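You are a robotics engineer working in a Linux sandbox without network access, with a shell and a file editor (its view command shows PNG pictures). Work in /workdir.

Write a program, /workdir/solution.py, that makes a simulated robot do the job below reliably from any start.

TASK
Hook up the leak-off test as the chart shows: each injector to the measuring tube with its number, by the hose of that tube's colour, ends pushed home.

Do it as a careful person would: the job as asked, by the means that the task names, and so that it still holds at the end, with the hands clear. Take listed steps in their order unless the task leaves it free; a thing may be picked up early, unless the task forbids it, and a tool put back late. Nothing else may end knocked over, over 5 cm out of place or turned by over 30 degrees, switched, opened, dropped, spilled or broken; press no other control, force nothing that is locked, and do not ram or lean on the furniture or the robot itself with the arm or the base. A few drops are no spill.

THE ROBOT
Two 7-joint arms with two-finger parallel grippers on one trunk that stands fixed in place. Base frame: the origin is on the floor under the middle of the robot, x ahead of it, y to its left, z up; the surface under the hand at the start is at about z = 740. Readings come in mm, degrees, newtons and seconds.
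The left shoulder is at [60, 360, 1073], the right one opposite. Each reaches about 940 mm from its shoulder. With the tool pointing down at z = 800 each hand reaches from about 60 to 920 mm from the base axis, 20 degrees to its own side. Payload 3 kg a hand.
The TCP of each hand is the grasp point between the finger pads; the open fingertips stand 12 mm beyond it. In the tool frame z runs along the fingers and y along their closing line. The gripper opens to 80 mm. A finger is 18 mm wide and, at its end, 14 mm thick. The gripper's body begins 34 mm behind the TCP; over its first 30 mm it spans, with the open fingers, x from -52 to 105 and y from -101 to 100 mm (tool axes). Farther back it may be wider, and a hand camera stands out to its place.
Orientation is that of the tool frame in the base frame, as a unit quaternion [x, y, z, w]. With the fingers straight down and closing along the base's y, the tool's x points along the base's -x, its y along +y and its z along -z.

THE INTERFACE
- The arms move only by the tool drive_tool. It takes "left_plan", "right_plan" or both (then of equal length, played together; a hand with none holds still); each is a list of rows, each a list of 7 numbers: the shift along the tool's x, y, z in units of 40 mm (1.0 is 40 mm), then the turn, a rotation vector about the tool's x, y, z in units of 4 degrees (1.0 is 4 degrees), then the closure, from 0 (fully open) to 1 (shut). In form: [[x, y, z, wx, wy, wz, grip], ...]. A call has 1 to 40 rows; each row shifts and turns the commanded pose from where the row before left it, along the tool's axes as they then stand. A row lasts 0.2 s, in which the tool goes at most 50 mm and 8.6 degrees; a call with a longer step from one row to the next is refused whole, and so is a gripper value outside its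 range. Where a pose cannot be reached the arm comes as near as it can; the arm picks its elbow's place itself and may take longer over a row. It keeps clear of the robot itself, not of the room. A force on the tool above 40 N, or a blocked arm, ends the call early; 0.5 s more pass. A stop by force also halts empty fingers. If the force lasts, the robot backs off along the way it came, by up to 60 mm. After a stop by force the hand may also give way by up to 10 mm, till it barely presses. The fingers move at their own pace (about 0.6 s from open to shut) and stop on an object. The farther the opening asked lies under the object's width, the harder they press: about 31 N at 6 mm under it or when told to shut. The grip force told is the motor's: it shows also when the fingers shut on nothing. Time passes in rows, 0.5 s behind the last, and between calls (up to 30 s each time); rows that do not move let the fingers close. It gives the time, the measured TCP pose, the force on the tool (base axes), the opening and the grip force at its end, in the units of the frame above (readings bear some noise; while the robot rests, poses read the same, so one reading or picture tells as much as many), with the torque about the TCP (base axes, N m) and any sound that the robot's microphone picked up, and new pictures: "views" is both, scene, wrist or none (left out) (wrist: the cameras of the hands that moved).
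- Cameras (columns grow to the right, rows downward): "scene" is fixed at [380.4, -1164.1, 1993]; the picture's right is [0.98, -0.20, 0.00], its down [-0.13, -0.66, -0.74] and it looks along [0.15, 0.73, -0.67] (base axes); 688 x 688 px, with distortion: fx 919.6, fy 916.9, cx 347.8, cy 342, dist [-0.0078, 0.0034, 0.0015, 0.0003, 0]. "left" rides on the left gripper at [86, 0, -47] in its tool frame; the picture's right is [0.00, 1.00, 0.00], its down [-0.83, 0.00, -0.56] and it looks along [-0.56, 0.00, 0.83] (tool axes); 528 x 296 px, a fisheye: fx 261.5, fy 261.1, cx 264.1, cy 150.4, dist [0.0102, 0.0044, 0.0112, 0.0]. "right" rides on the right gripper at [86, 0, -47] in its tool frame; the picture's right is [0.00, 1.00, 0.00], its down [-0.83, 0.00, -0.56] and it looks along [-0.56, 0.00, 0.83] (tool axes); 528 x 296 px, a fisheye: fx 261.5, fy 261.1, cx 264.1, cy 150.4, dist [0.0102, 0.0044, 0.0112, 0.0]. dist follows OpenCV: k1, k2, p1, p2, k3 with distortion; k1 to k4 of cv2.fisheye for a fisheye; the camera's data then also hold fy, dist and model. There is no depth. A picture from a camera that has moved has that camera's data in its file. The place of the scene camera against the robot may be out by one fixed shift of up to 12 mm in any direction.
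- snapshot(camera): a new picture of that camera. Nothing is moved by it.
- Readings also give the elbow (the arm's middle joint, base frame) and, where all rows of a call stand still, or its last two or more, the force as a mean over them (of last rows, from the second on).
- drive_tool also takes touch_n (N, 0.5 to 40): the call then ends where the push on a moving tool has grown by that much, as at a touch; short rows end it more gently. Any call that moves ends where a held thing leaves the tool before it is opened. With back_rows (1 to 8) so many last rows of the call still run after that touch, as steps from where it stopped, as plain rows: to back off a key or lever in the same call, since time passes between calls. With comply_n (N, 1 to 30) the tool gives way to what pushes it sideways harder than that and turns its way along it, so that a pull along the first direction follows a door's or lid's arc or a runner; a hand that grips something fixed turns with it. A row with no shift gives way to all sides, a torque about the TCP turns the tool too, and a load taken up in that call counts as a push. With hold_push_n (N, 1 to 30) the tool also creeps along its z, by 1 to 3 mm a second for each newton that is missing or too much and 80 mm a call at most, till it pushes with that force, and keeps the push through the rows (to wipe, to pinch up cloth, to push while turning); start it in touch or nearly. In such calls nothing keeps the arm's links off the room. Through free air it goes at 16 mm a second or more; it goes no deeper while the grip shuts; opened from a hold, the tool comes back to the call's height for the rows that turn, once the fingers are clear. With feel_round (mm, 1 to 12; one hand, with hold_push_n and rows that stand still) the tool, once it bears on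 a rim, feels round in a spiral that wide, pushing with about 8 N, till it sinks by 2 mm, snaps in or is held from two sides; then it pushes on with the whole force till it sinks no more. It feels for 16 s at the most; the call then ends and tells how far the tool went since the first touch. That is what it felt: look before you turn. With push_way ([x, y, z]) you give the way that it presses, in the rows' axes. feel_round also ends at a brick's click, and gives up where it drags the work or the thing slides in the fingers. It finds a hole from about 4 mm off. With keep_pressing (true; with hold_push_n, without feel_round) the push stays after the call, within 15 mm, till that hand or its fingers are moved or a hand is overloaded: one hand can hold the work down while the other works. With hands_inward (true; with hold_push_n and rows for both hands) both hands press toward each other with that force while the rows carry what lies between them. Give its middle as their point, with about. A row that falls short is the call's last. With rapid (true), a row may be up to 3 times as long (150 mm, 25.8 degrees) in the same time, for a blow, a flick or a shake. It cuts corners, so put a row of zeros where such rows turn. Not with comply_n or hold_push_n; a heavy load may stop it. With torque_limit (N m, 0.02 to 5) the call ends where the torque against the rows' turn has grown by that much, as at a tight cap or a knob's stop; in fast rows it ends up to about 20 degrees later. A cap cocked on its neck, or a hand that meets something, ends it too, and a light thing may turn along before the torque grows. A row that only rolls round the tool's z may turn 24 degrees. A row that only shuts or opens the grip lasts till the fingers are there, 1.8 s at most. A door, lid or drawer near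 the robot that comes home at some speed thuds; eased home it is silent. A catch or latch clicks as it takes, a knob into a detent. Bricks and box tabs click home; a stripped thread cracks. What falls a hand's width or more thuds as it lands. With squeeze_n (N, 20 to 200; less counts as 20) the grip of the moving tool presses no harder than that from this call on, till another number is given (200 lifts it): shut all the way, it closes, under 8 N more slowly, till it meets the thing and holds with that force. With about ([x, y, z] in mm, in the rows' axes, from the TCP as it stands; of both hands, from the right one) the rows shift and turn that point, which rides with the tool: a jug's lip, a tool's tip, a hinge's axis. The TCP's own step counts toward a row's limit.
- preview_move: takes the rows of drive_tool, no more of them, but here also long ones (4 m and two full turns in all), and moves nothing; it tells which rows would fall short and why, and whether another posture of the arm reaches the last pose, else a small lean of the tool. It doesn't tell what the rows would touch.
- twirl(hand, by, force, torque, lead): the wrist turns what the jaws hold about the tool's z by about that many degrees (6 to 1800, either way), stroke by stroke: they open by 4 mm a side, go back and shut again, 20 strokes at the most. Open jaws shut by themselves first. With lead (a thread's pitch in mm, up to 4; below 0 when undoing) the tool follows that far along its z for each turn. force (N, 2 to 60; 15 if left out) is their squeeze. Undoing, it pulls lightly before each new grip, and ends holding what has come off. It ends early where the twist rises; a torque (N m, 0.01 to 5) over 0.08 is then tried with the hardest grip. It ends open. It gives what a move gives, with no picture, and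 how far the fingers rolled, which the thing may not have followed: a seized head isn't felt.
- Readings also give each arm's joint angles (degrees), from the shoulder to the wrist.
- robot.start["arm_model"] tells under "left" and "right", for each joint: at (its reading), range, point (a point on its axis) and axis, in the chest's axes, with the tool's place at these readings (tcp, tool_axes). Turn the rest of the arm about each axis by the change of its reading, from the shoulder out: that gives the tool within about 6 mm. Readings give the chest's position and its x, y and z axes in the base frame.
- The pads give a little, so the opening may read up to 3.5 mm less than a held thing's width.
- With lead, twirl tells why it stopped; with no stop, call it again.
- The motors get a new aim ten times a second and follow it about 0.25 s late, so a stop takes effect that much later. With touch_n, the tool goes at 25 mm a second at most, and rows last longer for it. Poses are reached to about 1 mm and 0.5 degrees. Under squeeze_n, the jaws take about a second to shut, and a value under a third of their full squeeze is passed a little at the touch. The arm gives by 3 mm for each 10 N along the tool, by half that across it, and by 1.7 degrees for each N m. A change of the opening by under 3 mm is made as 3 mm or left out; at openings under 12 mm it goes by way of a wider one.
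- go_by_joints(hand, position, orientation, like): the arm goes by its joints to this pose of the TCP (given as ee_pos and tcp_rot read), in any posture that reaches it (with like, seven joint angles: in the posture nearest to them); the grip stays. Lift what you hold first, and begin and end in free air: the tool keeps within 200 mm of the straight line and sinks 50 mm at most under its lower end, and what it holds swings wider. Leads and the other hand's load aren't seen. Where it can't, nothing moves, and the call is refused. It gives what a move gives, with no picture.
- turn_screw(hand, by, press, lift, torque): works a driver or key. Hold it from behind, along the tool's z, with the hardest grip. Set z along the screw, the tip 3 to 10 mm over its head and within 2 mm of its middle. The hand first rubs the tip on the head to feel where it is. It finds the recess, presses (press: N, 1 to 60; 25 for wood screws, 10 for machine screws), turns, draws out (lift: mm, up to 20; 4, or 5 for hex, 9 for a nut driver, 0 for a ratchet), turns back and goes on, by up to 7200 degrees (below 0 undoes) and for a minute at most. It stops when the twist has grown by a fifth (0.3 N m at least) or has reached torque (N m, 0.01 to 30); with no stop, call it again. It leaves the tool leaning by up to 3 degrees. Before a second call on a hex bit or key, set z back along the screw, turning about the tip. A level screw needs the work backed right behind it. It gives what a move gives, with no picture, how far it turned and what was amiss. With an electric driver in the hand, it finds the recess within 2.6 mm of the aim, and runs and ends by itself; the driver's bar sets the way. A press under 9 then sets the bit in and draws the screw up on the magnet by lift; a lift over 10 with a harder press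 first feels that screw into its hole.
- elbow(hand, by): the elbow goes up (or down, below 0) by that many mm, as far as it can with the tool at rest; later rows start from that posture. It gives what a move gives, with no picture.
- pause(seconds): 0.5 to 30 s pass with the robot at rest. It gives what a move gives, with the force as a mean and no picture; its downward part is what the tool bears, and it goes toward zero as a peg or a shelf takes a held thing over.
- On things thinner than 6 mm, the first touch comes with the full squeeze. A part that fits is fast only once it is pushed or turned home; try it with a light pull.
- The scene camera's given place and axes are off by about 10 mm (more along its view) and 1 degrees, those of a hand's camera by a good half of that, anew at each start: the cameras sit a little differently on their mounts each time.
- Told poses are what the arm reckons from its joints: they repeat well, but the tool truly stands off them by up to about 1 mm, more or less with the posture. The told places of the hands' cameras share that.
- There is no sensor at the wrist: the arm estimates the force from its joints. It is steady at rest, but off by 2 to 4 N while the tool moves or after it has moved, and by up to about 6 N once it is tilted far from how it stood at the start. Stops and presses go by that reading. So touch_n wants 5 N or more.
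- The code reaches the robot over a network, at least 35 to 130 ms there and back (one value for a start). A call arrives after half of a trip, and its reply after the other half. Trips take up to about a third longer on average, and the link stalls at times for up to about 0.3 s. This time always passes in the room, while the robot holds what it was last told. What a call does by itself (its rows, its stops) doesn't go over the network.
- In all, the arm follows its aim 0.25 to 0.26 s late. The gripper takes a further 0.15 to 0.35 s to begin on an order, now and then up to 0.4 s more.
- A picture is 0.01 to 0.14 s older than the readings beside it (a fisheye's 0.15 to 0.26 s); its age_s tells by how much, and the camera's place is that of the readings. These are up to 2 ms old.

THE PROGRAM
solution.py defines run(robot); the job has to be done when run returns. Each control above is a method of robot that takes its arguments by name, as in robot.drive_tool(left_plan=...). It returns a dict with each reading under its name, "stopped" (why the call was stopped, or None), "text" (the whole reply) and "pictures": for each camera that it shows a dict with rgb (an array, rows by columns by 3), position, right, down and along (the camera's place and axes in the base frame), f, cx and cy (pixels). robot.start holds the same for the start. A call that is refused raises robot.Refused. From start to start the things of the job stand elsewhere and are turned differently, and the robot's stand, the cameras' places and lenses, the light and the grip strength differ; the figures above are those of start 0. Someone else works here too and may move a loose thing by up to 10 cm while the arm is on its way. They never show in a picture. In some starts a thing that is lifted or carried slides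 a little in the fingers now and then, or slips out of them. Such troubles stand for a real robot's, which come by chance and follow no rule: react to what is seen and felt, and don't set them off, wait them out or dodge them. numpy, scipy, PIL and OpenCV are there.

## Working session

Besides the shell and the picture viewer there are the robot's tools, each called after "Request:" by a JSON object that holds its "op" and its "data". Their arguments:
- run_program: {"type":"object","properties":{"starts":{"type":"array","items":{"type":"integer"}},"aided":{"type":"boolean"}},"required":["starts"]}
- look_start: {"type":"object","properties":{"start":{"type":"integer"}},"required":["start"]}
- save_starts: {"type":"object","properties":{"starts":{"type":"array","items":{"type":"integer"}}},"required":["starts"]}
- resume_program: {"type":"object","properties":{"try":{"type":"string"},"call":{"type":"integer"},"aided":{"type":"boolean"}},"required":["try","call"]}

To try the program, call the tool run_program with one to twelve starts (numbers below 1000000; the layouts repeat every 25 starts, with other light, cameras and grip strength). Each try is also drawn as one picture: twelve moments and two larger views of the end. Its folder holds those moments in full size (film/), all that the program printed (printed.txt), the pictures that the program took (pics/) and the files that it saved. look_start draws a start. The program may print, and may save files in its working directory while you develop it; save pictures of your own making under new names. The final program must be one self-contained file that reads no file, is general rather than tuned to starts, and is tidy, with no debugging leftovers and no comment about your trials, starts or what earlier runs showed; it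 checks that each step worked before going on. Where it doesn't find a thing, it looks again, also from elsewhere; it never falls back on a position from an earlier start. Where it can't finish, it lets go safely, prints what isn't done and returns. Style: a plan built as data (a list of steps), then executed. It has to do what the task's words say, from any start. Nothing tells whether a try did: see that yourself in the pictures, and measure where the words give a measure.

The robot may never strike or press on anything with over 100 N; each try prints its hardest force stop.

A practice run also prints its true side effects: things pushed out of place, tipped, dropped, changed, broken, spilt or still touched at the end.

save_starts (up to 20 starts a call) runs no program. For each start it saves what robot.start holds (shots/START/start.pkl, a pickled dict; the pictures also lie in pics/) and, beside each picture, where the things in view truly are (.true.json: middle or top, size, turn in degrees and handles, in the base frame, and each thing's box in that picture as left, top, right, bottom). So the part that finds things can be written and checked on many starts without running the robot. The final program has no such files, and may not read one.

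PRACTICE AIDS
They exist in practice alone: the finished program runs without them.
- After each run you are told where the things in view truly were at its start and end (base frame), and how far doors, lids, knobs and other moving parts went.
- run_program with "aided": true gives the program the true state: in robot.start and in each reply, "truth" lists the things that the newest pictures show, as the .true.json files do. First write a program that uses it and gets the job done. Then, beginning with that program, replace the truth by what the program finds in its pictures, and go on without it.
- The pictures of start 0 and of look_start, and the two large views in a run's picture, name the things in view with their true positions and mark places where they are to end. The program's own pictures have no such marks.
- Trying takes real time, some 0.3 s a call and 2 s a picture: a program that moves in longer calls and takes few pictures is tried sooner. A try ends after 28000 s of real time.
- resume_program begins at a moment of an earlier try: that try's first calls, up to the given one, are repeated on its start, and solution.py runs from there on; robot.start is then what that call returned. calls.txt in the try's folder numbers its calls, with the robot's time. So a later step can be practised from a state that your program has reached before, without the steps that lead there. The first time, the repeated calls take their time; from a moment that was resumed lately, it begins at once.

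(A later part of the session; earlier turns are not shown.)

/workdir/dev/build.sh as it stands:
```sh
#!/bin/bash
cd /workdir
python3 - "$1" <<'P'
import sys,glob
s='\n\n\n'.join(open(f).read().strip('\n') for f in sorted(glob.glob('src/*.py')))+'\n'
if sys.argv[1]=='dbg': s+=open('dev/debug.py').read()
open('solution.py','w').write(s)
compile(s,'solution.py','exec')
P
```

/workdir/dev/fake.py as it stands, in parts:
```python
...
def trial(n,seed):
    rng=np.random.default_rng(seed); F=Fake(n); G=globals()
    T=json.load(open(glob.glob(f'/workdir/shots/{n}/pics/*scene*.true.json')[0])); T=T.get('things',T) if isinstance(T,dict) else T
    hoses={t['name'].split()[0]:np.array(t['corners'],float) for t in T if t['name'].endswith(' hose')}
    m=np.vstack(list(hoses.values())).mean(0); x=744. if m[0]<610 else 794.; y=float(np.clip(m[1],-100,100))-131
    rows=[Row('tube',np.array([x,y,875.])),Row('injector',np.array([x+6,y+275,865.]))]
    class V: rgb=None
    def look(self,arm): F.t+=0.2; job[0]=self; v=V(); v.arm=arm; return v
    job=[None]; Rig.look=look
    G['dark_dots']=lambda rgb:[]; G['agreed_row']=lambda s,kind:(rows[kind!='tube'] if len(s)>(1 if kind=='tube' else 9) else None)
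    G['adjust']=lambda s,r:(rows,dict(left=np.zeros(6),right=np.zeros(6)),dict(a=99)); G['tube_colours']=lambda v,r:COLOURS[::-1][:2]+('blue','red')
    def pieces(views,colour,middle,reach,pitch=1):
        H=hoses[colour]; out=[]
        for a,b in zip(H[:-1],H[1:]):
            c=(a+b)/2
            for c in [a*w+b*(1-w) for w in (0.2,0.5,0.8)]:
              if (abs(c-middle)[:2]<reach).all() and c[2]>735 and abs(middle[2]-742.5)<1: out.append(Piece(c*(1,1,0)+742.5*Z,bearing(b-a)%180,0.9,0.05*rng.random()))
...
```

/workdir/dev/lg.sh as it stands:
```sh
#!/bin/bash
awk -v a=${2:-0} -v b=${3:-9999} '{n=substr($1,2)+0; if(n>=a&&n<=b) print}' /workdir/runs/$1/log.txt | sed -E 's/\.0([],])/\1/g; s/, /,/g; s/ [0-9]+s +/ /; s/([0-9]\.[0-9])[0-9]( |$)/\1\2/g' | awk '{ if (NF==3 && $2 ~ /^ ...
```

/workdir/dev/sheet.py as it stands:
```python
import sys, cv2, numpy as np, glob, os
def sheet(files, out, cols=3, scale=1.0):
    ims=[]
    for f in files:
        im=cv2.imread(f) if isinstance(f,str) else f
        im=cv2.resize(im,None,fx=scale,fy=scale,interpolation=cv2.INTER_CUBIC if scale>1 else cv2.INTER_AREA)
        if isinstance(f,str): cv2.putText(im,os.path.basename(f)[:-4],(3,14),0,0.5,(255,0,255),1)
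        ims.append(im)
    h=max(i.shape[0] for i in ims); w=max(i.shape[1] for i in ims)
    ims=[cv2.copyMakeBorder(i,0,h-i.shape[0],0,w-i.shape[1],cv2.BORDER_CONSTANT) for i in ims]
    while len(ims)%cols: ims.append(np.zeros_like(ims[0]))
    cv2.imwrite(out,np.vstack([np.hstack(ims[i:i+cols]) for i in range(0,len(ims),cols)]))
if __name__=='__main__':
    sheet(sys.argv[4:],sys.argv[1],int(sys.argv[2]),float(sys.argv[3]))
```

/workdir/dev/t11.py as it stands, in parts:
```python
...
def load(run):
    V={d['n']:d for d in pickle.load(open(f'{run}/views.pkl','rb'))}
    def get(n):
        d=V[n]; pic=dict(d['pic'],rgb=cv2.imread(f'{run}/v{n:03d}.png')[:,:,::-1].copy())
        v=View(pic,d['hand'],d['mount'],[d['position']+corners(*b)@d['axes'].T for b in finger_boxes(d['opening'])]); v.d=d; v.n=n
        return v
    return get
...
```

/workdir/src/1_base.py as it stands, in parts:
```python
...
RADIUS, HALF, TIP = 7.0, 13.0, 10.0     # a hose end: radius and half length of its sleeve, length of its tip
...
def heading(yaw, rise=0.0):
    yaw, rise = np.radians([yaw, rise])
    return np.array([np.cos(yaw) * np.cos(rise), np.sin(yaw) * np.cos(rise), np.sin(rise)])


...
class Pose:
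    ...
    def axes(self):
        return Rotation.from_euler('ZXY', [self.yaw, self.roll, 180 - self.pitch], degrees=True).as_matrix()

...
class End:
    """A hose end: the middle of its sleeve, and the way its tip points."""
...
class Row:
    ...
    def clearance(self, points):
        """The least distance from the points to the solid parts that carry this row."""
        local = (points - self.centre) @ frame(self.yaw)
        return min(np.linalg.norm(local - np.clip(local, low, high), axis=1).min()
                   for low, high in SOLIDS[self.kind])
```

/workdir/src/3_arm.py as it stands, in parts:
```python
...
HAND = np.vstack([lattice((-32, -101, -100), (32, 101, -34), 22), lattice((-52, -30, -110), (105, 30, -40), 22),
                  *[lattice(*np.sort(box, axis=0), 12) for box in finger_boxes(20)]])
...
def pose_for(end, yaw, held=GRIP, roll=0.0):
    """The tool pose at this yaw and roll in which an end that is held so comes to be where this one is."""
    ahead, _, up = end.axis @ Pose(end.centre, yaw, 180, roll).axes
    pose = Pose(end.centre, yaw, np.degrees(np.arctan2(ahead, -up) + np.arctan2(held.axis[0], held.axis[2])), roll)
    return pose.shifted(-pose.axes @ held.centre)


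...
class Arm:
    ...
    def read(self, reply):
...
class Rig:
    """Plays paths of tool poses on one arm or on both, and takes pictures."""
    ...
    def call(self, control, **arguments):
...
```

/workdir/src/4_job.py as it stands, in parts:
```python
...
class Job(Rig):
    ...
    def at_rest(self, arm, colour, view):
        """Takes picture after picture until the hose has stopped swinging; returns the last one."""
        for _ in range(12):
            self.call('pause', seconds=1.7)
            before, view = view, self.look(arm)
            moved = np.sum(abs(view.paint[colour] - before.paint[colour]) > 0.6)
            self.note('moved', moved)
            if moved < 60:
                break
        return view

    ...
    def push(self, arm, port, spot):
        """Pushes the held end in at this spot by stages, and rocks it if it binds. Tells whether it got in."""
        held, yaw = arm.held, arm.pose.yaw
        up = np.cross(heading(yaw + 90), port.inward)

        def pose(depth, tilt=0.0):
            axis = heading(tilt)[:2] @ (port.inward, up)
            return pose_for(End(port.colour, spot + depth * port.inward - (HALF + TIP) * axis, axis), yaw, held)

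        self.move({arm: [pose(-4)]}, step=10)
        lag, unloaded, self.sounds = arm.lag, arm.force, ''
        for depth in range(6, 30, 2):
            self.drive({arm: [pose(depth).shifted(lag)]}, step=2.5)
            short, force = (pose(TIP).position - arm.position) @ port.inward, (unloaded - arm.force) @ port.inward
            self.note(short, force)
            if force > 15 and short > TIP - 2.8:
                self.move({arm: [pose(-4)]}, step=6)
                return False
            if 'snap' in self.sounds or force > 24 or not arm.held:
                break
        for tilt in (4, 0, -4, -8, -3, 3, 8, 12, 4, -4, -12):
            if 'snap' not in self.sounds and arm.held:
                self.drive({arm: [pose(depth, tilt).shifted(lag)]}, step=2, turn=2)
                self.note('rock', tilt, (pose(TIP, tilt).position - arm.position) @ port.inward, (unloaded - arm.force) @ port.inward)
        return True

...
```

```bash
cd /workdir && python3 - <<'E'
def sub(f,a,b):
    s=open(f).read(); assert s.count(a)==1,(f,a,s.count(a)); open(f,'w').write(s.replace(a,b))
sub('src/4_job.py','''        for _ in range(12):
            self.call('pause', seconds=1.7)''','''        for seconds in (0.5, 1.7, 1.7, 3.1, 3.1, 3.1, 4.4, 4.4, 4.4, 5.8):
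            self.call('pause', seconds=seconds)''')
sub('dev/fake.py',"job=[None]; Rig.look=look","job=[None]; Rig.look=look; Job.at_rest=lambda s,a,c,v:v")
E
sed -n 80,200p dev/fake.py; python3 -c "
import pickle;s=pickle.load(open('shots/0/start.pkl','rb'));print([j['range'] for j in s['arm_model']['left']['joints']] if 'joints' in s['arm_model']['left'] else s['arm_model']['left'])"; time python3 dev/fake.py "range(25)" 2>&1 | cut -c1-260
```

```text
        c=middle if step<5 else o.position*(1,1,0)+(rng.normal()*20,a.side*rng.uniform(-20,85),rng.uniform(940,975) if o.held else rng.uniform(950,1220))
        return [End(colour,c,heading(rng.uniform(0,360),-90+(rng.uniform(0,14) if rng.random()<0.8 else rng.uniform(25,48))),1.0)]
    G['dangling_ends']=ends; G['held_offset']=lambda v,e:np.zeros(3); G['hole_offset']=lambda v,p:None; G['likeness']=lambda *a:1.0
    for name in('survey','look_over','examine','pick','spot_end','take','take_ends','plug','push','stand_aside','let_go'):
        f=ORIG.setdefault(name,getattr(Job,name))
        def g(self,*a,f=f,name=name,**k):
            w=F.where; F.where=name+(str(a) if name=='plug' else '')
            try: return f(self,*a,**k)
            finally: F.where=w
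        setattr(Job,name,g)
    run(F); print(n,'t',round(F.t),'elbows',F.elb,'byj',getattr(F,'byj',0),'max j3',round(F.maxsw),'margins',F.margin.round().astype(int).tolist(),*['\n     '+str(b) for b in F.bad[:6]])
ORIG={}
for n in eval(sys.argv[1]): trial(n,n)
{'at': [-0.42, -8.88, 2.7, 122.65, 0.44, 66.21, 2.08], 'range': [[-164.0, 164.0], [-99.0, 99.0], [-164.0, 164.0], [6.0, 174.0], [-164.0, 164.0], [-33.0, 179.0], [-209.0, 119.0]], 'point': [[60.0, 360.0, 0.0], [60.0, 360.0, 0.0], [11.2, 359.6, 312.2], [92.7, 356.4, 324.9], [477.1, 341.8, 245.6], [477.1, 341.8, 245.6], [565.0, 338.7, 138.6]], 'axis': [[0.0, 0.0, -1.0], [-0.0073, 1.0, 0.0], [0.1543, 0.0011, -0.988], [0.0393, 0.9992, 0.0073], [-0.9145, 0.033, 0.4032], [0.0361, 0.9993, 0.0002], [-0.0002, -0.0002, 1.0]], 'slides': [False, False, False, False, False, False, False], 'tcp': [565.1, 338.7, 38.6], 'tool_axes': [[-1.0, -0.0001, -0.0002], [-0.0001, 1.0, 0.0002], [0.0002, 0.0002, -1.0]]}
Setback: the dangling red end points the wrong way
Setback: the dangling green end points the wrong way
0 t 644 elbows 2 byj 2 max j3 41 margins [99, 36, 99, 32, 41, 35, 43]
Setback: the dangling red end points the wrong way
Setback: the dangling blue end points the wrong way
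Setback: the dangling green end points the wrong way
1 t 658 elbows 1 byj 0 max j3 27 margins [99, 53, 99, 31, 36, 27, 47]
2 t 600 elbows 2 byj 4 max j3 35 margins [99, 48, 99, 27, 46, 37, 42]
Setback: no part of the blue hose lies open to a grip
Setback: no part of the blue hose lies open to a grip
Setback: no part of the blue hose lies open to a grip
Setback: no part of the blue hose lies open to a grip
Setback: no part of the blue hose lies open to a grip
Setback: no part of the blue hose lies open to a grip
Setback: no part of the blue hose lies open to a grip
Setback: no part of the blue hose lies open to a grip
Setback: the dangling green end points the wrong way
Not done: blue hose to tube 2
Not done: blue hose to injector 2
3 t 567 elbows 1 byj 0 max j3 37 margins [99, 51, 99, 29, 34, 27, 44]
4 t 604 elbows 3 byj 2 max j3 34 margins [99, 60, 99, 18, 44, 37, 42]
5 t 594 elbows 2 byj 1 max j3 32 margins [99, 36, 99, 22, 53, 40, 48] 
     ('examine', 'r', [812, -387, 999], [1, 63, -5, 27, -2, 102, -27], 13)
6 t 603 elbows 4 byj 3 max j3 37 margins [99, 49, 99, 36, 50, 33, 49]
Setback: the dangling yellow end points the wrong way
7 t 634 elbows 4 byj 4 max j3 37 margins [99, 59, 99, 27, 43, 33, 43]
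8 t 595 elbows 2 byj 1 max j3 30 margins [99, 59, 99, 27, 42, 31, 44]
9 t 605 elbows 3 byj 3 max j3 40 margins [99, 56, 99, 22, 47, 38, 44]
Setback: the dangling red end points the wrong way
Setback: the dangling red end points the wrong way
10 t 647 elbows 1 byj 1 max j3 35 margins [99, 58, 99, 24, 45, 38, 40]
11 t 607 elbows 4 byj 2 max j3 44 margins [99, 41, 99, 39, 45, 29, 40]
12 t 616 elbows 6 byj 4 max j3 34 margins [99, 58, 99, 33, 42, 35, 44]
13 t 601 elbows 2 byj 3 max j3 35 margins [99, 50, 99, 25, 53, 38, 47]
14 t 599 elbows 2 byj 2 max j3 42 margins [99, 57, 99, 30, 45, 38, 43]
15 t 599 elbows 2 byj 3 max j3 36 margins [99, 59, 99, 28, 42, 35, 44]
16 t 595 elbows 2 byj 2 max j3 33 margins [99, 54, 99, 32, 42, 37, 44]
17 t 606 elbows 2 byj 3 max j3 35 margins [99, 54, 99, 15, 40, 29, 21]
18 t 601 elbows 2 byj 3 max j3 36 margins [99, 60, 99, 28, 42, 36, 45]
19 t 609 elbows 4 byj 5 max j3 39 margins [99, 48, 99, 38, 56, 39, 47]
20 t 624 elbows 6 byj 5 max j3 38 margins [99, 54, 99, 21, 47, 37, 12]
21 t 608 elbows 5 byj 4 max j3 31 margins [99, 51, 99, 19, 45, 34, 43]
22 t 590 elbows 2 byj 0 max j3 44 margins [99, 39, 99, 27, 57, 39, 27]
23 t 607 elbows 3 byj 4 max j3 38 margins [99, 58, 99, 16, 44, 33, 42]
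24 t 600 elbows 2 byj 3 max j3 43 margins [99, 49, 99, 30, 53, 39, 48]
real	1m10.232s
user	1m7.993s
sys	0m0.129s
```

```bash
cd /workdir && cat > dev/t34.py <<'E'
exec(open('/workdir/dev/load.py').read())
get,job=load('runs/020_start0')
for (kind,n),port in job.ports.items():
  for yaw in ((180,) if kind=='tube' else (-30,-45,-60)):
    out=[]
    for tilt in (-12,-8,0,8,12):
        up=np.cross(heading(yaw+90),port.inward); axis=heading(tilt)[:2]@(port.inward,up)
        p=pose_for(End('',port.mouth+TIP*port.inward-(HALF+TIP)*axis,axis),yaw)
        P=HAND[HAND[:,2]<-33]@p.axes.T+p.position
        out.append((round(p.pitch),round(min(r.clearance(P) for r in job.rows))))
    print(kind,n,yaw,out)
for s in range(25):
    st=pickle.load(open(f'shots/{s}/start.pkl','rb')); print(s,*[((np.array(st['pictures'][h]['position'])-st[h+'_ee_pos'])@Rotation.from_quat(st[h+'_tcp_rot']).as_matrix()).round().tolist()+[round(st['pictures'][h]['f']),round(np.degrees(np.arccos(np.array(st['pictures'][h]['along'])@Rotation.from_quat(st[h+'_tcp_rot']).as_matrix()[:,2])))] for h in('left','right')])
E
python3 dev/t34.py
```

```text
tube 1 180 [(-20, 41), (-24, 41), (-32, 41), (-40, 41), (-44, 40)]
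tube 2 180 [(-20, 41), (-24, 41), (-32, 41), (-40, 41), (-44, 40)]
tube 3 180 [(-20, 41), (-24, 41), (-32, 41), (-40, 41), (-44, 40)]
tube 4 180 [(-20, 41), (-24, 41), (-32, 41), (-40, 41), (-44, 40)]
injector 1 -30 [(70, 0), (66, 4), (58, 11), (50, 18), (46, 22)]
injector 1 -45 [(70, 0), (66, 1), (58, 9), (50, 13), (46, 15)]
injector 1 -60 [(70, 0), (66, 0), (58, 0), (50, 0), (46, 1)]
injector 2 -30 [(70, 0), (66, 4), (58, 11), (50, 18), (46, 22)]
injector 2 -45 [(70, 0), (66, 1), (58, 9), (50, 13), (46, 15)]
injector 2 -60 [(70, 0), (66, 0), (58, 0), (50, 0), (46, 1)]
injector 3 -30 [(70, 1), (66, 4), (58, 11), (50, 18), (46, 22)]
injector 3 -45 [(70, 0), (66, 1), (58, 9), (50, 13), (46, 15)]
injector 3 -60 [(70, 0), (66, 0), (58, 0), (50, 0), (46, 1)]
injector 4 -30 [(70, 24), (66, 30), (58, 32), (50, 33), (46, 33)]
injector 4 -45 [(70, 24), (66, 30), (58, 31), (50, 31), (46, 32)]
injector 4 -60 [(70, 28), (66, 33), (58, 32), (50, 32), (46, 33)]
0 [86.0, 0.0, -47.0, 262, 34] [86.0, -1.0, -48.0, 262, 34]
1 [86.0, 0.0, -47.0, 262, 34] [86.0, -1.0, -48.0, 262, 34]
2 [87.0, 0.0, -47.0, 262, 34] [86.0, -1.0, -48.0, 262, 34]
3 [86.0, 0.0, -47.0, 262, 34] [86.0, -1.0, -47.0, 262, 34]
4 [87.0, -0.0, -47.0, 262, 34] [86.0, -1.0, -48.0, 262, 34]
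5 [86.0, 0.0, -47.0, 262, 34] [85.0, -1.0, -48.0, 262, 34]
6 [86.0, 0.0, -47.0, 262, 34] [86.0, -1.0, -48.0, 262, 34]
7 [87.0, 0.0, -47.0, 262, 34] [85.0, -1.0, -47.0, 262, 34]
8 [86.0, 0.0, -47.0, 262, 34] [85.0, -1.0, -47.0, 262, 34]
9 [86.0, -0.0, -47.0, 262, 34] [86.0, -1.0, -48.0, 262, 34]
10 [86.0, 0.0, -47.0, 262, 34] [86.0, -1.0, -48.0, 262, 34]
11 [86.0, 0.0, -47.0, 262, 34] [85.0, -1.0, -48.0, 262, 34]
12 [86.0, 0.0, -47.0, 262, 34] [85.0, -1.0, -48.0, 262, 34]
13 [87.0, 0.0, -47.0, 262, 34] [86.0, -1.0, -48.0, 262, 34]
14 [86.0, 0.0, -47.0, 262, 34] [85.0, -0.0, -48.0, 262, 34]
15 [87.0, 0.0, -47.0, 262, 34] [86.0, -1.0, -48.0, 262, 34]
16 [86.0, 0.0, -47.0, 262, 34] [85.0, -1.0, -48.0, 262, 34]
17 [86.0, 0.0, -47.0, 262, 34] [85.0, -1.0, -48.0, 262, 34]
18 [87.0, 0.0, -47.0, 262, 34] [86.0, -1.0, -48.0, 262, 34]
19 [86.0, 0.0, -47.0, 262, 34] [85.0, -1.0, -47.0, 262, 34]
20 [86.0, 0.0, -47.0, 262, 34] [86.0, -1.0, -48.0, 262, 34]
21 [86.0, 0.0, -47.0, 262, 34] [86.0, -1.0, -48.0, 262, 34]
22 [86.0, 0.0, -47.0, 262, 34] [85.0, -1.0, -48.0, 262, 34]
23 [86.0, 0.0, -47.0, 262, 34] [86.0, -1.0, -47.0, 262, 34]
24 [87.0, 0.0, -47.0, 262, 34] [85.0, -1.0, -48.0, 262, 34]
```

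```bash
cd /workdir && sed -i 's/for tilt in (4, 0, -4, -8, -3, 3, 8, 12, 4, -4, -12):/for tilt in (3, -3, -6, 0, 6, 11, 5, -1):/' src/4_job.py && dev/build.sh dbg && cp -r src src_021
```

```text
(no output)
```

Request:
{"op": "run_program", "data": {"starts": [0,3,9,13,16,22], "aided": true}}

```text
start 0: the program ran to its end; ended at 813 s after 561 calls; force stops 0; side effects: none; picture: runs/021_start0/film.png
truly, at the start (base frame, mm): red hose middle [492.0, -168.0, 743.0]; red hose end middle [493.0, -17.0, 747.0], turned 10.0 degrees; red hose end middle [543.0, -26.0, 747.0], turned 162.0 degrees; blue hose middle [663.0, 346.0, 743.0]; blue hose end middle [614.0, 203.0, 747.0], turned 8.0 degrees; blue hose end middle [663.0, 195.0, 747.0], turned 107.0 degrees; yellow hose middle [600.0, 170.0, 743.0]; yellow hose end middle [594.0, 43.0, 747.0], turned 18.0 degrees; yellow hose end middle [639.0, 22.0, 747.0], turned 151.0 degrees; green hose middle [692.0, -234.0, 743.0]; green hose end middle [637.0, -97.0, 747.0], turned -167.0 degrees; green hose end middle [684.0, -81.0, 747.0], turned 24.0 degrees
truly, at the end (base frame, mm): red hose middle [694.0, 5.0, 822.0]; red hose end middle [750.0, 47.0, 878.0], turned 35.0 degrees; red hose end middle [730.0, -67.0, 875.0], turned 87.0 degrees; blue hose middle [688.0, 12.0, 829.0]; blue hose end middle [750.0, 113.0, 878.0], turned 25.0 degrees; blue hose end middle [730.0, -109.0, 876.0], turned 90.0 degrees; yellow hose middle [674.0, 38.0, 867.0]; yellow hose end middle [751.0, 177.0, 879.0], turned -130.0 degrees; yellow hose end middle [731.0, -151.0, 875.0], turned -93.0 degrees; green hose middle [724.0, 22.0, 905.0]; green hose end middle [750.0, 242.0, 879.0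], turned -145.0 degrees; green hose end middle [731.0, -193.0, 875.0], turned 90.0 degrees
Setback: #303 the dangling yellow end points the wrong way
Setback: #488 the dangling green end was missed
calls 561 pics 166 sim 813.2 real 1182

start 3: the program ran to its end; ended at 900 s after 613 calls; force stops 0; side effects: none; picture: runs/021_start3/film.png
truly, at the start (base frame, mm): red hose middle [550.0, -240.0, 743.0]; red hose end middle [561.0, -89.0, 747.0], turned 6.0 degrees; red hose end middle [610.0, -101.0, 747.0], turned 158.0 degrees; blue hose middle [713.0, 69.0, 743.0]; blue hose end middle [681.0, -70.0, 747.0], turned 148.0 degrees; blue hose end middle [729.0, -86.0, 747.0], turned 142.0 degrees; yellow hose middle [502.0, 200.0, 733.0]; yellow hose end middle [554.0, 58.0, 747.0], turned -146.0 degrees; yellow hose end middle [597.0, 85.0, 747.0], turned -148.0 degrees; green hose middle [656.0, -329.0, 743.0]; green hose end middle [678.0, -180.0, 747.0], turned 152.0 degrees; green hose end middle [725.0, -195.0, 747.0], turned -10.0 degrees
truly, at the end (base frame, mm): red hose middle [839.0, -152.0, 905.0]; red hose end middle [780.0, -167.0, 874.0], turned 90.0 degrees; red hose end middle [800.0, -53.0, 879.0], turned 36.0 degrees; blue hose middle [730.0, -69.0, 827.0]; blue hose end middle [800.0, 12.0, 879.0], turned -165.0 degrees; blue hose end middle [780.0, -209.0, 874.0], turned -90.0 degrees; yellow hose middle [754.0, -81.0, 858.0]; yellow hose end middle [781.0, -251.0, 875.0], turned -90.0 degrees; yellow hose end middle [800.0, 77.0, 878.0], turned -165.0 degrees; green hose middle [748.0, -68.0, 885.0]; green hose end middle [800.0, 142.0, 878.0], turned 36.0 degrees; green hose end middle [780.0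, -292.0, 875.0], turned 87.0 degrees
Setback: #133 the end did not snap into tube 1
Setback: #202 a hand did not get where it was sent
calls 613 pics 158 sim 900.0 real 1359

start 9: the program ran to its end; ended at 748 s after 547 calls; force stops 0; side effects: none; picture: runs/021_start9/film.png
truly, at the start (base frame, mm): red hose middle [526.0, -57.0, 744.0]; red hose end middle [507.0, 95.0, 747.0], turned 0.0 degrees; red hose end middle [556.0, 88.0, 747.0], turned -4.0 degrees; blue hose middle [625.0, 406.0, 743.0]; blue hose end middle [584.0, 261.0, 747.0], turned 161.0 degrees; blue hose end middle [633.0, 255.0, 747.0], turned 92.0 degrees; yellow hose middle [459.0, 315.0, 736.0]; yellow hose end middle [487.0, 166.0, 747.0], turned -157.0 degrees; yellow hose end middle [534.0, 185.0, 747.0], turned -157.0 degrees; green hose middle [594.0, -98.0, 744.0]; green hose end middle [615.0, 49.0, 747.0], turned 161.0 degrees; green hose end middle [665.0, 38.0, 747.0], turned 148.0 degrees
truly, at the end (base frame, mm): red hose middle [691.0, 97.0, 822.0]; red hose end middle [731.0, 33.0, 875.0], turned -91.0 degrees; red hose end middle [750.0, 147.0, 879.0], turned -145.0 degrees; blue hose middle [687.0, 112.0, 829.0]; blue hose end middle [750.0, 212.0, 878.0], turned 24.0 degrees; blue hose end middle [730.0, -9.0, 875.0], turned 89.0 degrees; yellow hose middle [694.0, 119.0, 844.0]; yellow hose end middle [730.0, -51.0, 874.0], turned -91.0 degrees; yellow hose end middle [750.0, 277.0, 878.0], turned -128.0 degrees; green hose middle [706.0, 125.0, 884.0]; green hose end middle [730.0, -92.0, 875.0], turned -92.0 degrees; green hose end middle [750.0, 342.0, 879.0], turned -145.0 degrees
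calls 547 pics 148 sim 747.5 real 1133

start 13: the program ran to its end; ended at 723 s after 514 calls; force stops 0; side effects: none; picture: runs/021_start13/film.png
truly, at the start (base frame, mm): red hose middle [635.0, -132.0, 744.0]; red hose end middle [672.0, -26.0, 747.0], turned 57.0 degrees; red hose end middle [721.0, -15.0, 747.0], turned -174.0 degrees; blue hose middle [715.0, 300.0, 746.0]; blue hose end middle [678.0, 164.0, 747.0], turned 30.0 degrees; blue hose end middle [725.0, 147.0, 747.0], turned 155.0 degrees; yellow hose middle [655.0, 264.0, 743.0]; yellow hose end middle [559.0, 147.0, 747.0], turned 107.0 degrees; yellow hose end middle [602.0, 122.0, 747.0], turned 144.0 degrees; green hose middle [504.0, -221.0, 738.0]; green hose end middle [556.0, -79.0, 747.0], turned -31.0 degrees; green hose end middle [601.0, -107.0, 747.0], turned -28.0 degrees
truly, at the end (base frame, mm): red hose middle [802.0, -5.0, 859.0]; red hose end middle [780.0, -117.0, 875.0], turned -97.0 degrees; red hose end middle [800.0, -3.0, 878.0], turned 36.0 degrees; blue hose middle [749.0, -29.0, 827.0]; blue hose end middle [800.0, 63.0, 878.0], turned -4.0 degrees; blue hose end middle [779.0, -159.0, 875.0], turned 90.0 degrees; yellow hose middle [725.0, -31.0, 849.0]; yellow hose end middle [800.0, 128.0, 878.0], turned -153.0 degrees; yellow hose end middle [780.0, -201.0, 875.0], turned -91.0 degrees; green hose middle [759.0, -21.0, 878.0]; green hose end middle [800.0, 192.0, 878.0], turned 34.0 degrees; green hose end middle [780.0, -242.0, 875.0], turned 88.0 degrees
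Setback: #104 the dangling red end points the wrong way
calls 514 pics 150 sim 723.1 real 1064

start 16: the program ran to its end; ended at 774 s after 552 calls; force stops 0; side effects: none; picture: runs/021_start16/film.png
truly, at the start (base frame, mm): red hose middle [622.0, -185.0, 744.0]; red hose end middle [508.0, -88.0, 747.0], turned 22.0 degrees; red hose end middle [550.0, -50.0, 747.0], turned -144.0 degrees; blue hose middle [649.0, 293.0, 743.0]; blue hose end middle [597.0, 152.0, 747.0], turned 157.0 degrees; blue hose end middle [646.0, 142.0, 747.0], turned 88.0 degrees; yellow hose middle [443.0, 187.0, 728.0]; yellow hose end middle [497.0, 47.0, 747.0], turned -146.0 degrees; yellow hose end middle [538.0, 76.0, 747.0], turned -146.0 degrees; green hose middle [585.0, -233.0, 745.0]; green hose end middle [619.0, -83.0, 747.0], turned -37.0 degrees; green hose end middle [692.0, -121.0, 748.0], turned -120.0 degrees
truly, at the end (base frame, mm): red hose middle [699.0, -37.0, 824.0]; red hose end middle [731.0, -117.0, 875.0], turned -90.0 degrees; red hose end middle [750.0, -2.0, 879.0], turned -156.0 degrees; blue hose middle [697.0, -34.0, 829.0]; blue hose end middle [750.0, 62.0, 878.0], turned 18.0 degrees; blue hose end middle [730.0, -159.0, 876.0], turned 90.0 degrees; yellow hose middle [698.0, -33.0, 840.0]; yellow hose end middle [729.0, -201.0, 875.0], turned -91.0 degrees; yellow hose end middle [750.0, 127.0, 879.0], turned -176.0 degrees; green hose middle [716.0, -25.0, 903.0]; green hose end middle [730.0, -243.0, 874.0], turned 88.0 degrees; green hose end middle [750.0, 192.0, 880.0], turned 23.0 degrees
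Setback: #475 the end did not snap into tube 4
calls 552 pics 156 sim 774.3 real 1159

start 22: the program ran to its end; ended at 1032 s after 709 calls; force stops 0; side effects: none; picture: runs/021_start22/film.png
truly, at the start (base frame, mm): red hose middle [621.0, -33.0, 743.0]; red hose end middle [567.0, 108.0, 747.0], turned 32.0 degrees; red hose end middle [616.0, 118.0, 747.0], turned -177.0 degrees; blue hose middle [628.0, 395.0, 745.0]; blue hose end middle [687.0, 258.0, 747.0], turned -149.0 degrees; blue hose end middle [717.0, 274.0, 747.0], turned -147.0 degrees; yellow hose middle [622.0, 410.0, 745.0]; yellow hose end middle [553.0, 274.0, 747.0], turned -18.0 degrees; yellow hose end middle [593.0, 264.0, 747.0], turned 178.0 degrees; green hose middle [749.0, -107.0, 743.0]; green hose end middle [692.0, 19.0, 747.0], turned -152.0 degrees; green hose end middle [734.0, 47.0, 747.0], turned 39.0 degrees
truly, at the end (base frame, mm): red hose middle [735.0, 99.0, 827.0]; red hose end middle [781.0, 33.0, 875.0], turned 93.0 degrees; red hose end middle [800.0, 147.0, 880.0], turned -148.0 degrees; blue hose middle [723.0, 109.0, 825.0]; blue hose end middle [779.0, -9.0, 875.0], turned 90.0 degrees; blue hose end middle [800.0, 213.0, 878.0], turned 32.0 degrees; yellow hose middle [729.0, 122.0, 854.0]; yellow hose end middle [780.0, -51.0, 874.0], turned -91.0 degrees; yellow hose end middle [800.0, 277.0, 879.0], turned 173.0 degrees; green hose middle [770.0, 123.0, 898.0]; green hose end middle [780.0, -93.0, 876.0], turned -108.0 degrees; green hose end middle [800.0, 343.0, 879.0], turned -123.0 degrees
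Setback: #106 the dangling red end points the wrong way
Setback: #283 the end did not snap into injector 2
Setback: #368 the end did not snap into injector 2
calls 709 pics 195 sim 1031.8 real 1551
```

View /workdir/runs/021_start3/film.png

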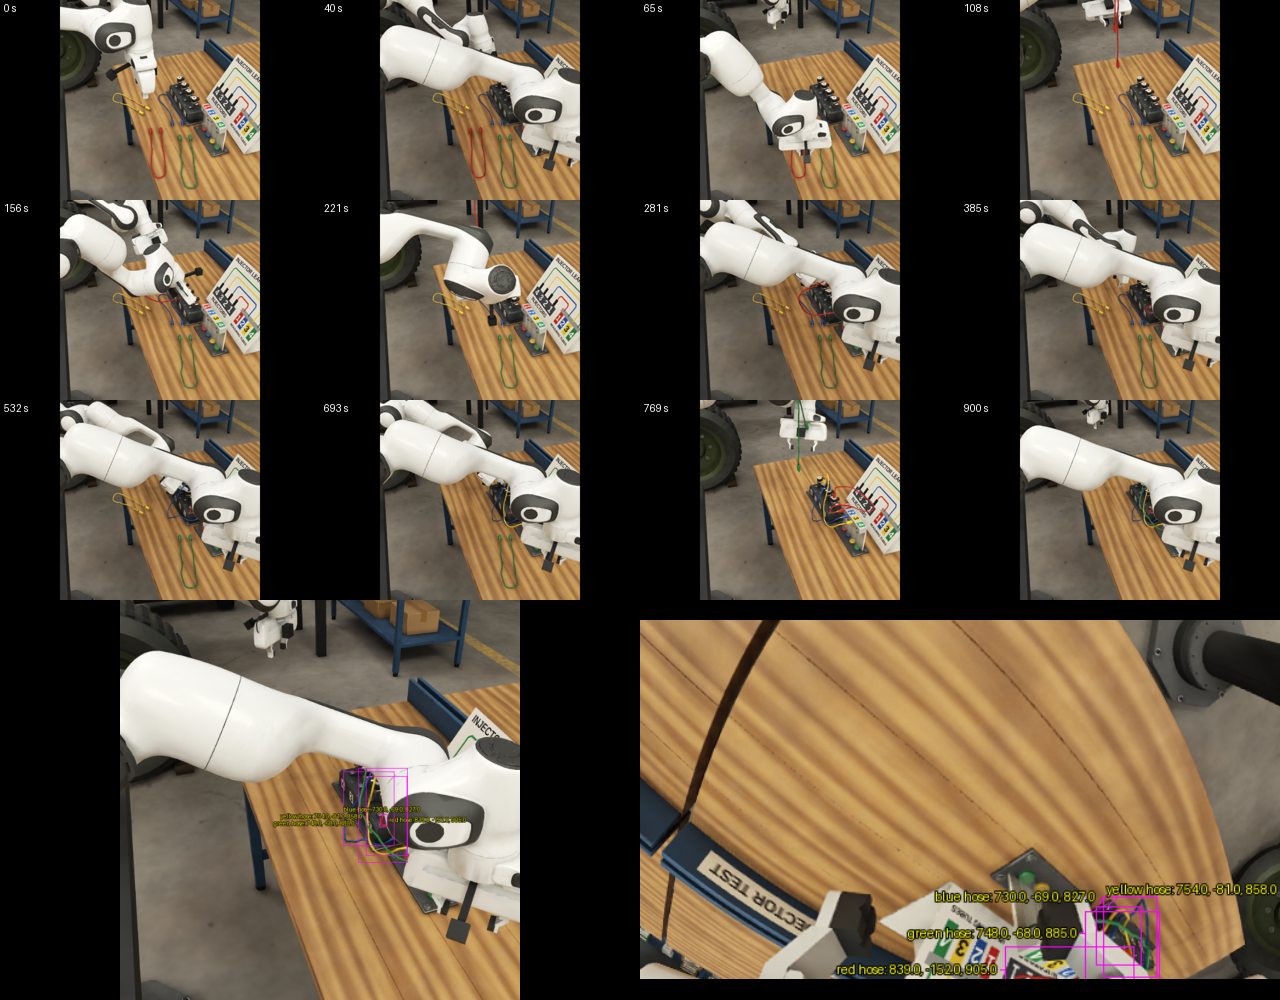

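```bash
cd /workdir; cat > dev/pushes.sh <<'E'
#!/bin/bash
for d in /workdir/runs/$1_start*; do echo == $(basename $d); /workdir/dev/lg.sh $(basename $d) 0 9999 3000 | awk '/ plug (tube|injector)/{p=$3 $4} / gauge /{g=$0; sub(/.* now /,"",g); sub(/ grip.*/,"",g)} / aim /{a=$(NF-1); printf "%s %s %s | %s ", $1, substr(p,1,1) substr(p,length(p)), g, a; getline; s=$0; sub(/#.*/,"",s); n=gsub(/\(/,"(",s); t=$0; sub(/^[^#]*/,"",t); print n, substr(s,1,22) ".." substr(s,length(s)-21), t}' | cut -c1-200; done
E
chmod +x dev/pushes.sh; dev/pushes.sh 021
```

```text
== 021_start0
#117 t1 [-0.4,0,0.1] y 1.5 true [-1.2,-0,1.1] tilt 90 | [0.1,-0.2,-0] 5 (7.1,9.9)(5.0,11.7)(4...6)(3.6,18.5)(0.3,15.9) #127 seated 0.9
#132 i1 [-1.5,0,-1] y 0.0 true [-1,-0.8,-2.8] tilt 1 | [-0.2,-0.2,0.3] 7 (8.0,10.0)(6.3,7.4)(6...7)(4.4,18.6)(0.7,14.9) #144 seated 1.0
#230 t2 [-0.2,0,0.5] y 1.7 true [-1.5,-0.3,-1] tilt 82 | [-0.3,-0.4,-0] 6 (6.2,6.0)(4.7,8.1)(3.7..1)(2.8,21.5)(2.8,28.4) #238 rock 3 -0.0 16.5
#247 i2 [0.6,0,-0.1] y 0.5 true [0.7,-0,0.2] tilt 1 | [-0.4,-0.4,0.3] 7 (7.0,5.1)(5.7,7.7)(5.2..)(1.6,14.7)(-0.4,16.2) #259 seated 1.0
#371 t3 [1,0,0] y 1.7 true [-0.5,0.3,1.1] tilt 90 | [0.1,-1.1,-0] 5 (6.4,9.4)(4.8,11.3)(4...)(1.3,13.3)(-0.4,13.9) #381 seated 0.8
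#386 i3 [0.6,0,-0.5] y 0.7 true [0.4,-0.5,2.3] tilt 3 | [-0.6,-0.6,0.7] 9 (6.7,5.7)(6.6,9.8)(4.8..8)(2.9,23.6)(2.8,27.2) #397 rock 3 2.0 27.8
#521 t4 [-0.5,0,0.1] y 1.5 true [-0.8,0,-0] tilt 90 | [-0.3,-0.6,-0] 6 (7.1,8.7)(5.3,9.8)(4.8..)(1.7,16.6)(-0.1,17.2) #532 seated 0.9
#537 i4 [-0.4,0,0.2] y 0.5 true [0.4,-0.5,0.1] tilt 1 | [0,0,0.7] 7 (7.1,4.6)(6.2,7.3)(5.4..8)(3.6,19.7)(0.3,16.7) #549 seated 1.0
== 021_start13
#134 t1 [-0.3,0,-0.1] y 0.5 true [-0.9,-0.3,-0] tilt 89 | [-0.1,-0.6,0] 5 (7.1,10.5)(4.8,10.5)(4..2)(1.8,17.3)(0.4,16.6) #144 seated 0.9
#150 i1 [0.2,0,-0.2] y -0.2 true [0.4,0.1,0.3] tilt 1 | [-0.2,-0.2,0.7] 7 (7.2,5.1)(6.0,6.7)(5.5..)(3.9,16.1)(-0.1,12.6) #162 seated 0.9
#248 t2 [-2.2,0,0.1] y 0.7 true [-1.8,0.1,-1.2] tilt 89 | [-0.3,-0.5,-0] 5 (7.0,10.0)(5.9,10.2)(5..8)(4.5,18.9)(1.6,18.4) #258 seated 1.0
#263 i2 [1.4,0,-0.4] y -0.5 true [1.6,0.2,0.7] tilt 1 | [-0,-0,0.7] 11 (8.0,6.7)(7.9,9.9)(7.9..)(3.9,17.7)(-0.0,13.9) #281 seated 0.9
#364 t3 [0.4,0,-0.1] y 0.5 true [0.4,-0.4,0.4] tilt 91 | [-0.3,-0.4,-0] 5 (5.6,6.3)(5.0,10.4)(4...)(3.4,19.2)(-0.2,16.5) #374 seated 0.8
#379 i3 [0.9,0,-0.8] y -0.2 true [0.9,0.5,0.2] tilt 1 | [-0.3,-0.3,0.9] 7 (7.0,6.2)(5.7,7.5)(5.0..)(1.7,15.5)(-0.5,15.5) #391 seated 0.9
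#476 t4 [-0.9,0,0.9] y 0.7 true [-1,-0,0.8] tilt 90 | [-0.5,-0.4,0] 5 (6.1,6.6)(5.5,10.5)(4...1)(3.6,20.4)(0.2,16.9) #486 seated 1.0
#491 i4 [-1.1,0,-0.2] y 0.0 true [-0.2,0.3,-2.6] tilt 1 | [-0.3,-0.4,0.9] 7 (8.6,8.5)(8.3,12.3)(5...8)(3.9,19.1)(0.2,14.2) #503 seated 0.9
== 021_start16
#113 t1 [-0.2,0,-0.2] y 1.4 true [0.5,-0.1,-0.8] tilt 89 | [-0.5,-1,0] 6 (6.8,9.7)(5.0,11.3)(4...)(1.0,16.1)(-0.5,18.2) #124 seated 0.9
#129 i1 [-2,0,-0.8] y -0.0 true [-1.3,-0.2,-3] tilt 2 | [-0.2,-0.2,-0.1] 8 (8.7,7.4)(7.3,7.4)(6.6..1)(3.6,17.8)(1.0,17.6) #142 seated 0.9
#227 t2 [-1.2,0,-0.8] y 1.4 true [-0,-0,-2] tilt 87 | [-0.3,-1,-0] 5 (6.0,8.1)(5.0,11.1)(4...0)(2.5,17.1)(0.2,15.9) #237 seated 0.9
#242 i2 [-0.2,0,-0.3] y 0.2 true [0.5,0.6,-0.9] tilt 1 | [-0.1,-0.1,0.5] 6 (7.0,5.0)(5.8,5.8)(5.6..9)(4.3,15.3)(0.2,12.0) #253 seated 1.0
#346 t3 [0.3,0,-0.4] y 1.0 true [0.2,-0.5,-0.2] tilt 89 | [-0.1,-1.5,0] 5 (7.1,6.7)(4.7,9.9)(4.4..5)(3.3,17.8)(0.5,17.7) #356 seated 0.7
#361 i3 [0.8,0,0.8] y 0.0 true [1.2,-0.5,0.8] tilt 0 | [-0.2,-0.2,0.3] 7 (7.2,6.5)(6.3,7.6)(5.8..3)(4.0,18.3)(1.1,15.9) #370 drive L P([745,132,887] -45 58 0) err [-0.1,-0.1,1] F [9.1,1.3,6.1] o 12.8 
#460 t4 [5.2,0,0.2] y 1.9 true [4.6,-0.3,6] tilt 87 | [-0.3,-1.1,0] 4 (7.2,9.1)(7.2,14.5)(7...5)(7.0,21.0)(6.1,24.3) #466 rock 3 5.7 20.9
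#508 t4 [-0.2,0,-0] y 1.2 true [0.9,-0.4,-3.2] tilt 92 | [-0.3,-1.4,0] 7 (9.5,18.0)(9.6,19.4)(6..8)(4.2,19.7)(1.0,16.5) #524 seated 0.7
#531 i4 [-0.4,0,0.2] y 0.0 true [0.3,-0,0.3] tilt 0 | [-0.4,-0.4,0.7] 5 (6.4,6.6)(5.7,9.6)(5.2..0)(4.4,14.7)(1.3,13.0) #541 seated 0.9
== 021_start22
#136 t1 [1,0,-0.1] y 1.0 true [1.4,0.5,-0.7] tilt 89 | [-1.1,-0.1,-0] 6 (7.1,7.8)(5.0,9.5)(4.4..)(1.1,16.8)(-0.3,17.0) #147 seated 0.9
#153 i1 [-1.5,0,-0.4] y 0.5 true [-0.8,-0.3,-2.4] tilt 2 | [-0.6,-0.6,1.1] 7 (7.8,6.1)(7.1,6.9)(5.4..9)(4.1,18.0)(1.2,17.3) #162 drive L P([797,150,885] -45 58 0) err [0.1,-0.2,1] F [9,5.3,7.7] o 13.1
#250 t2 [0.7,0,0] y 1.0 true [2.1,0.5,-1.6] tilt 92 | [-1.1,-0.5,0] 5 (5.5,7.4)(5.0,11.4)(4...3)(3.7,19.6)(1.0,17.8) #260 seated 0.9
#265 i2 [4.7,0,-0] y -0.5 true [3.2,-0.8,6.8] tilt 1 | [0.1,0.1,0.9] 7 (7.0,5.3)(6.9,8.9)(6.9..6)(6.4,21.4)(6.2,24.4) #274 rock 3 5.8 23.4
#330 t2 [-2,0,0] y 0.7 true [-1.5,0.6,0.6] tilt 92 | [-0.9,0,0] 6 (7.0,10.1)(5.1,11.4)(4..)(1.3,16.7)(-0.6,17.7) #341 seated 1.0
#346 i2 [2,0,0.2] y 0.2 true [0.7,-0.6,3.2] tilt 1 | [-0.4,-0.4,0.9] 9 (7.8,9.2)(7.8,12.4)(7...9)(6.8,22.3)(6.6,25.7) #359 rock 3 2.2 14.5
#415 t2 [-0.5,0,0] y 1.0 true [0.1,-0.1,0.8] tilt 91 | [-1.3,-0.1,-0] 5 (6.4,8.6)(5.0,10.7)(4...5)(3.4,17.3)(0.3,15.3) #425 seated 1.0
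#430 i2 [1.3,0,0.1] y 0.2 true [2.7,-0.4,-5.1] tilt 1 | [-0.1,-0.1,0.9] 12 (10.1,11.5)(10.1,15.1)..9)(4.8,20.0)(0.8,18.4) #448 drive L P([798,214,887] -45 58 0) err [0.1,-0.2,1] F [4.7,7.1,10] o 13.1 
#539 t3 [-2.2,0,0] y 1.0 true [-0.8,0.1,-2.4] tilt 95 | [-1.3,-0.3,0] 8 (10.0,18.8)(9.9,18.7)(..1)(2.7,22.2)(1.0,24.9) #553 drive R P([774,-51,878] 180 -32 0) err [-1,0.1,-0.1] F [-16.1,-3.7,2.5] o 13
#561 i3 [0.9,0,-0.8] y -0.0 true [0.3,-0.3,0.4] tilt 0 | [-0.2,-0.2,0.7] 7 (6.9,7.9)(6.4,9.5)(5.5..0)(3.5,20.6)(0.2,17.9) #573 seated 0.9
#667 t4 [-0.3,0,-0.2] y 0.7 true [-0.4,-0,-1] tilt 86 | [-1.1,0.2,-0] 6 (7.8,12.1)(5.0,11.9)(4..1)(1.2,18.4)(0.1,20.2) #678 seated 0.9
#683 i4 [-1.1,0,0.6] y 0.7 true [-0.8,-0.7,-1.3] tilt 0 | [-0.5,-0.5,0.7] 7 (8.2,6.9)(7.2,8.2)(5.8..8)(4.6,17.7)(1.0,16.0) #692 drive L P([796,346,885] -45 58 0) err [0.1,0,1] F [11.7,7.4,2.5] o 13.0 
== 021_start3
#110 t1 [4.8,0,-0.2] y 1.0 true [2.8,0.2,7.1] tilt 88 | [0.9,-0.5,0] 10 (7.4,9.8)(7.4,14.2)(7...)(1.8,23.9)(-0.0,25.1) #124 rock 3 -1.0 23.5
#174 t1 [-0.5,0,0.3] y 0.5 true [-1.9,0,1.8] tilt 91 | [0.7,-0.6,0] 7 (7.8,12.7)(7.3,15.6)(5..5)(3.1,18.3)(0.4,15.6) #188 seated 0.9
#193 i1 [0.2,0,-0.3] y 1.0 true [1.3,1.3,-0.9] tilt 6 | [-1.5,-1.5,0.7] 4 (10.5,10.9)(7.7,10.7)(..7)(7.7,13.6)(7.3,15.9) #199 drive L P([794,-50,900] -45 58 0) err [0.5,0.3,-5.1] F [9.2,2,-8.9] o 12.9
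#211 t1 [-0.3,0,-0] y 0.5 true [-0.5,0.1,0.3] tilt 92 | [0.7,-0.6,-0] 5 (5.5,5.1)(5.0,11.1)(4...6)(2.2,14.4)(0.4,15.1) #221 seated 1.0
#226 i1 [3.4,0,-0.3] y 1.0 true [3.7,0.9,0.3] tilt 1 | [-1.1,-1.1,0.3] 8 (7.0,5.0)(6.1,7.3)(5.6..6)(3.5,18.6)(0.4,16.4) #239 seated 0.9
#322 t2 [1,0,0.5] y 0.7 true [0.5,-0.6,0.9] tilt 92 | [0.5,-0.1,-0] 5 (5.9,7.5)(5.2,10.7)(4...1)(3.6,16.1)(0.6,14.4) #329 drive R P([773,-209,881] 180 -32 0) err [-1,0.2,-0.2] F [-9.5,-5,3.1] o 12.9 [
#337 i2 [1.9,0,-0] y 0.5 true [0.7,0.9,4.6] tilt 0 | [-0.7,-0.7,0.3] 15 (7.8,7.0)(7.8,10.1)(7...1)(0.9,23.2)(0.7,25.9) #356 rock 3 0.4 24.5
#446 t3 [0.7,0,-0.2] y 0.5 true [-0,0.3,0.2] tilt 90 | [0.7,-0.6,-0] 6 (6.6,7.1)(5.2,11.1)(4...)(1.0,18.1)(-0.4,18.3) #457 seated 0.7
#462 i3 [-0.4,0,0.6] y 0.5 true [-0.5,1.1,0.5] tilt 1 | [-0.1,-0.1,0.7] 8 (6.5,5.1)(6.4,9.1)(5.2..)(3.4,19.8)(-0.4,17.4) #475 seated 0.9
#561 t4 [-0,0,-0.3] y 0.5 true [-0.9,-0.1,-0.8] tilt 89 | [0.5,-0.6,0] 5 (6.6,9.5)(5.2,11.8)(4...1)(4.1,19.8)(0.6,16.3) #571 seated 0.9
#578 i4 [-0.9,0,0.1] y 0.5 true [0.1,1,-0.8] tilt 10 | [-0.7,-0.7,1.3] 11 (8.4,8.1)(8.4,12.7)(8...0)(4.2,24.0)(4.2,28.2) #593 rock 3 3.9 27.1
== 021_start9
#113 t1 [-0.8,0,-0] y 1.2 true [-2.3,-0.7,-1.3] tilt 91 | [2.3,-0.8,-0] 8 (7.9,14.2)(7.6,19.6)(6..)(1.4,20.2)(-0.3,21.5) #128 seated 0.7
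#134 i1 [-0.9,0,0.2] y 0.5 true [-2.4,1,-2] tilt 6 | [-1,-1,1.9] 19 (8.9,9.7)(8.9,13.5)(8...9)(3.4,23.5)(3.4,26.2) #163 rock 3 3.1 24.5
#261 t2 [-1.5,0,-0.4] y 1.2 true [-2.5,-0.4,-3.2] tilt 93 | [1.9,-0.4,0] 5 (6.8,8.4)(6.1,12.4)(5...6)(3.7,16.0)(1.4,16.1) #271 seated 0.9
#276 i2 [-0.3,0,0] y 0.2 true [-2.1,0.7,0.3] tilt 1 | [-0.7,-0.7,2.1] 8 (6.8,4.8)(5.6,5.5)(5.1..)(0.9,15.7)(-1.0,15.7) #289 seated 0.9
#374 t3 [0.1,0,-0.8] y 1.2 true [-0.2,-0.1,-4.4] tilt 93 | [1.7,-1.2,-0] 5 (6.6,8.9)(5.9,13.1)(5...4)(3.1,15.8)(1.2,16.0) #384 seated 0.7
#389 i3 [-1,0,0.1] y 0.5 true [-3.7,0.8,-0.1] tilt 1 | [-0.8,-0.9,1.7] 8 (7.1,5.4)(6.6,7.3)(5.1..)(2.9,19.5)(-1.2,17.8) #402 seated 0.9
#497 t4 [-0.8,0,0.4] y 1.2 true [-1.5,-0.3,-0.7] tilt 91 | [1.1,-1.2,0] 5 (7.8,12.3)(4.9,9.9)(4...7)(2.4,15.7)(0.3,16.4) #507 seated 0.9
#512 i4 [-2.9,0,-0.2] y 0.7 true [-4.9,1.1,-1.9] tilt 0 | [-0.7,-0.7,2.3] 14 (8.7,10.4)(8.6,13.9)(8..)(3.1,18.3)(-0.0,17.8) #535 seated 1.0
```

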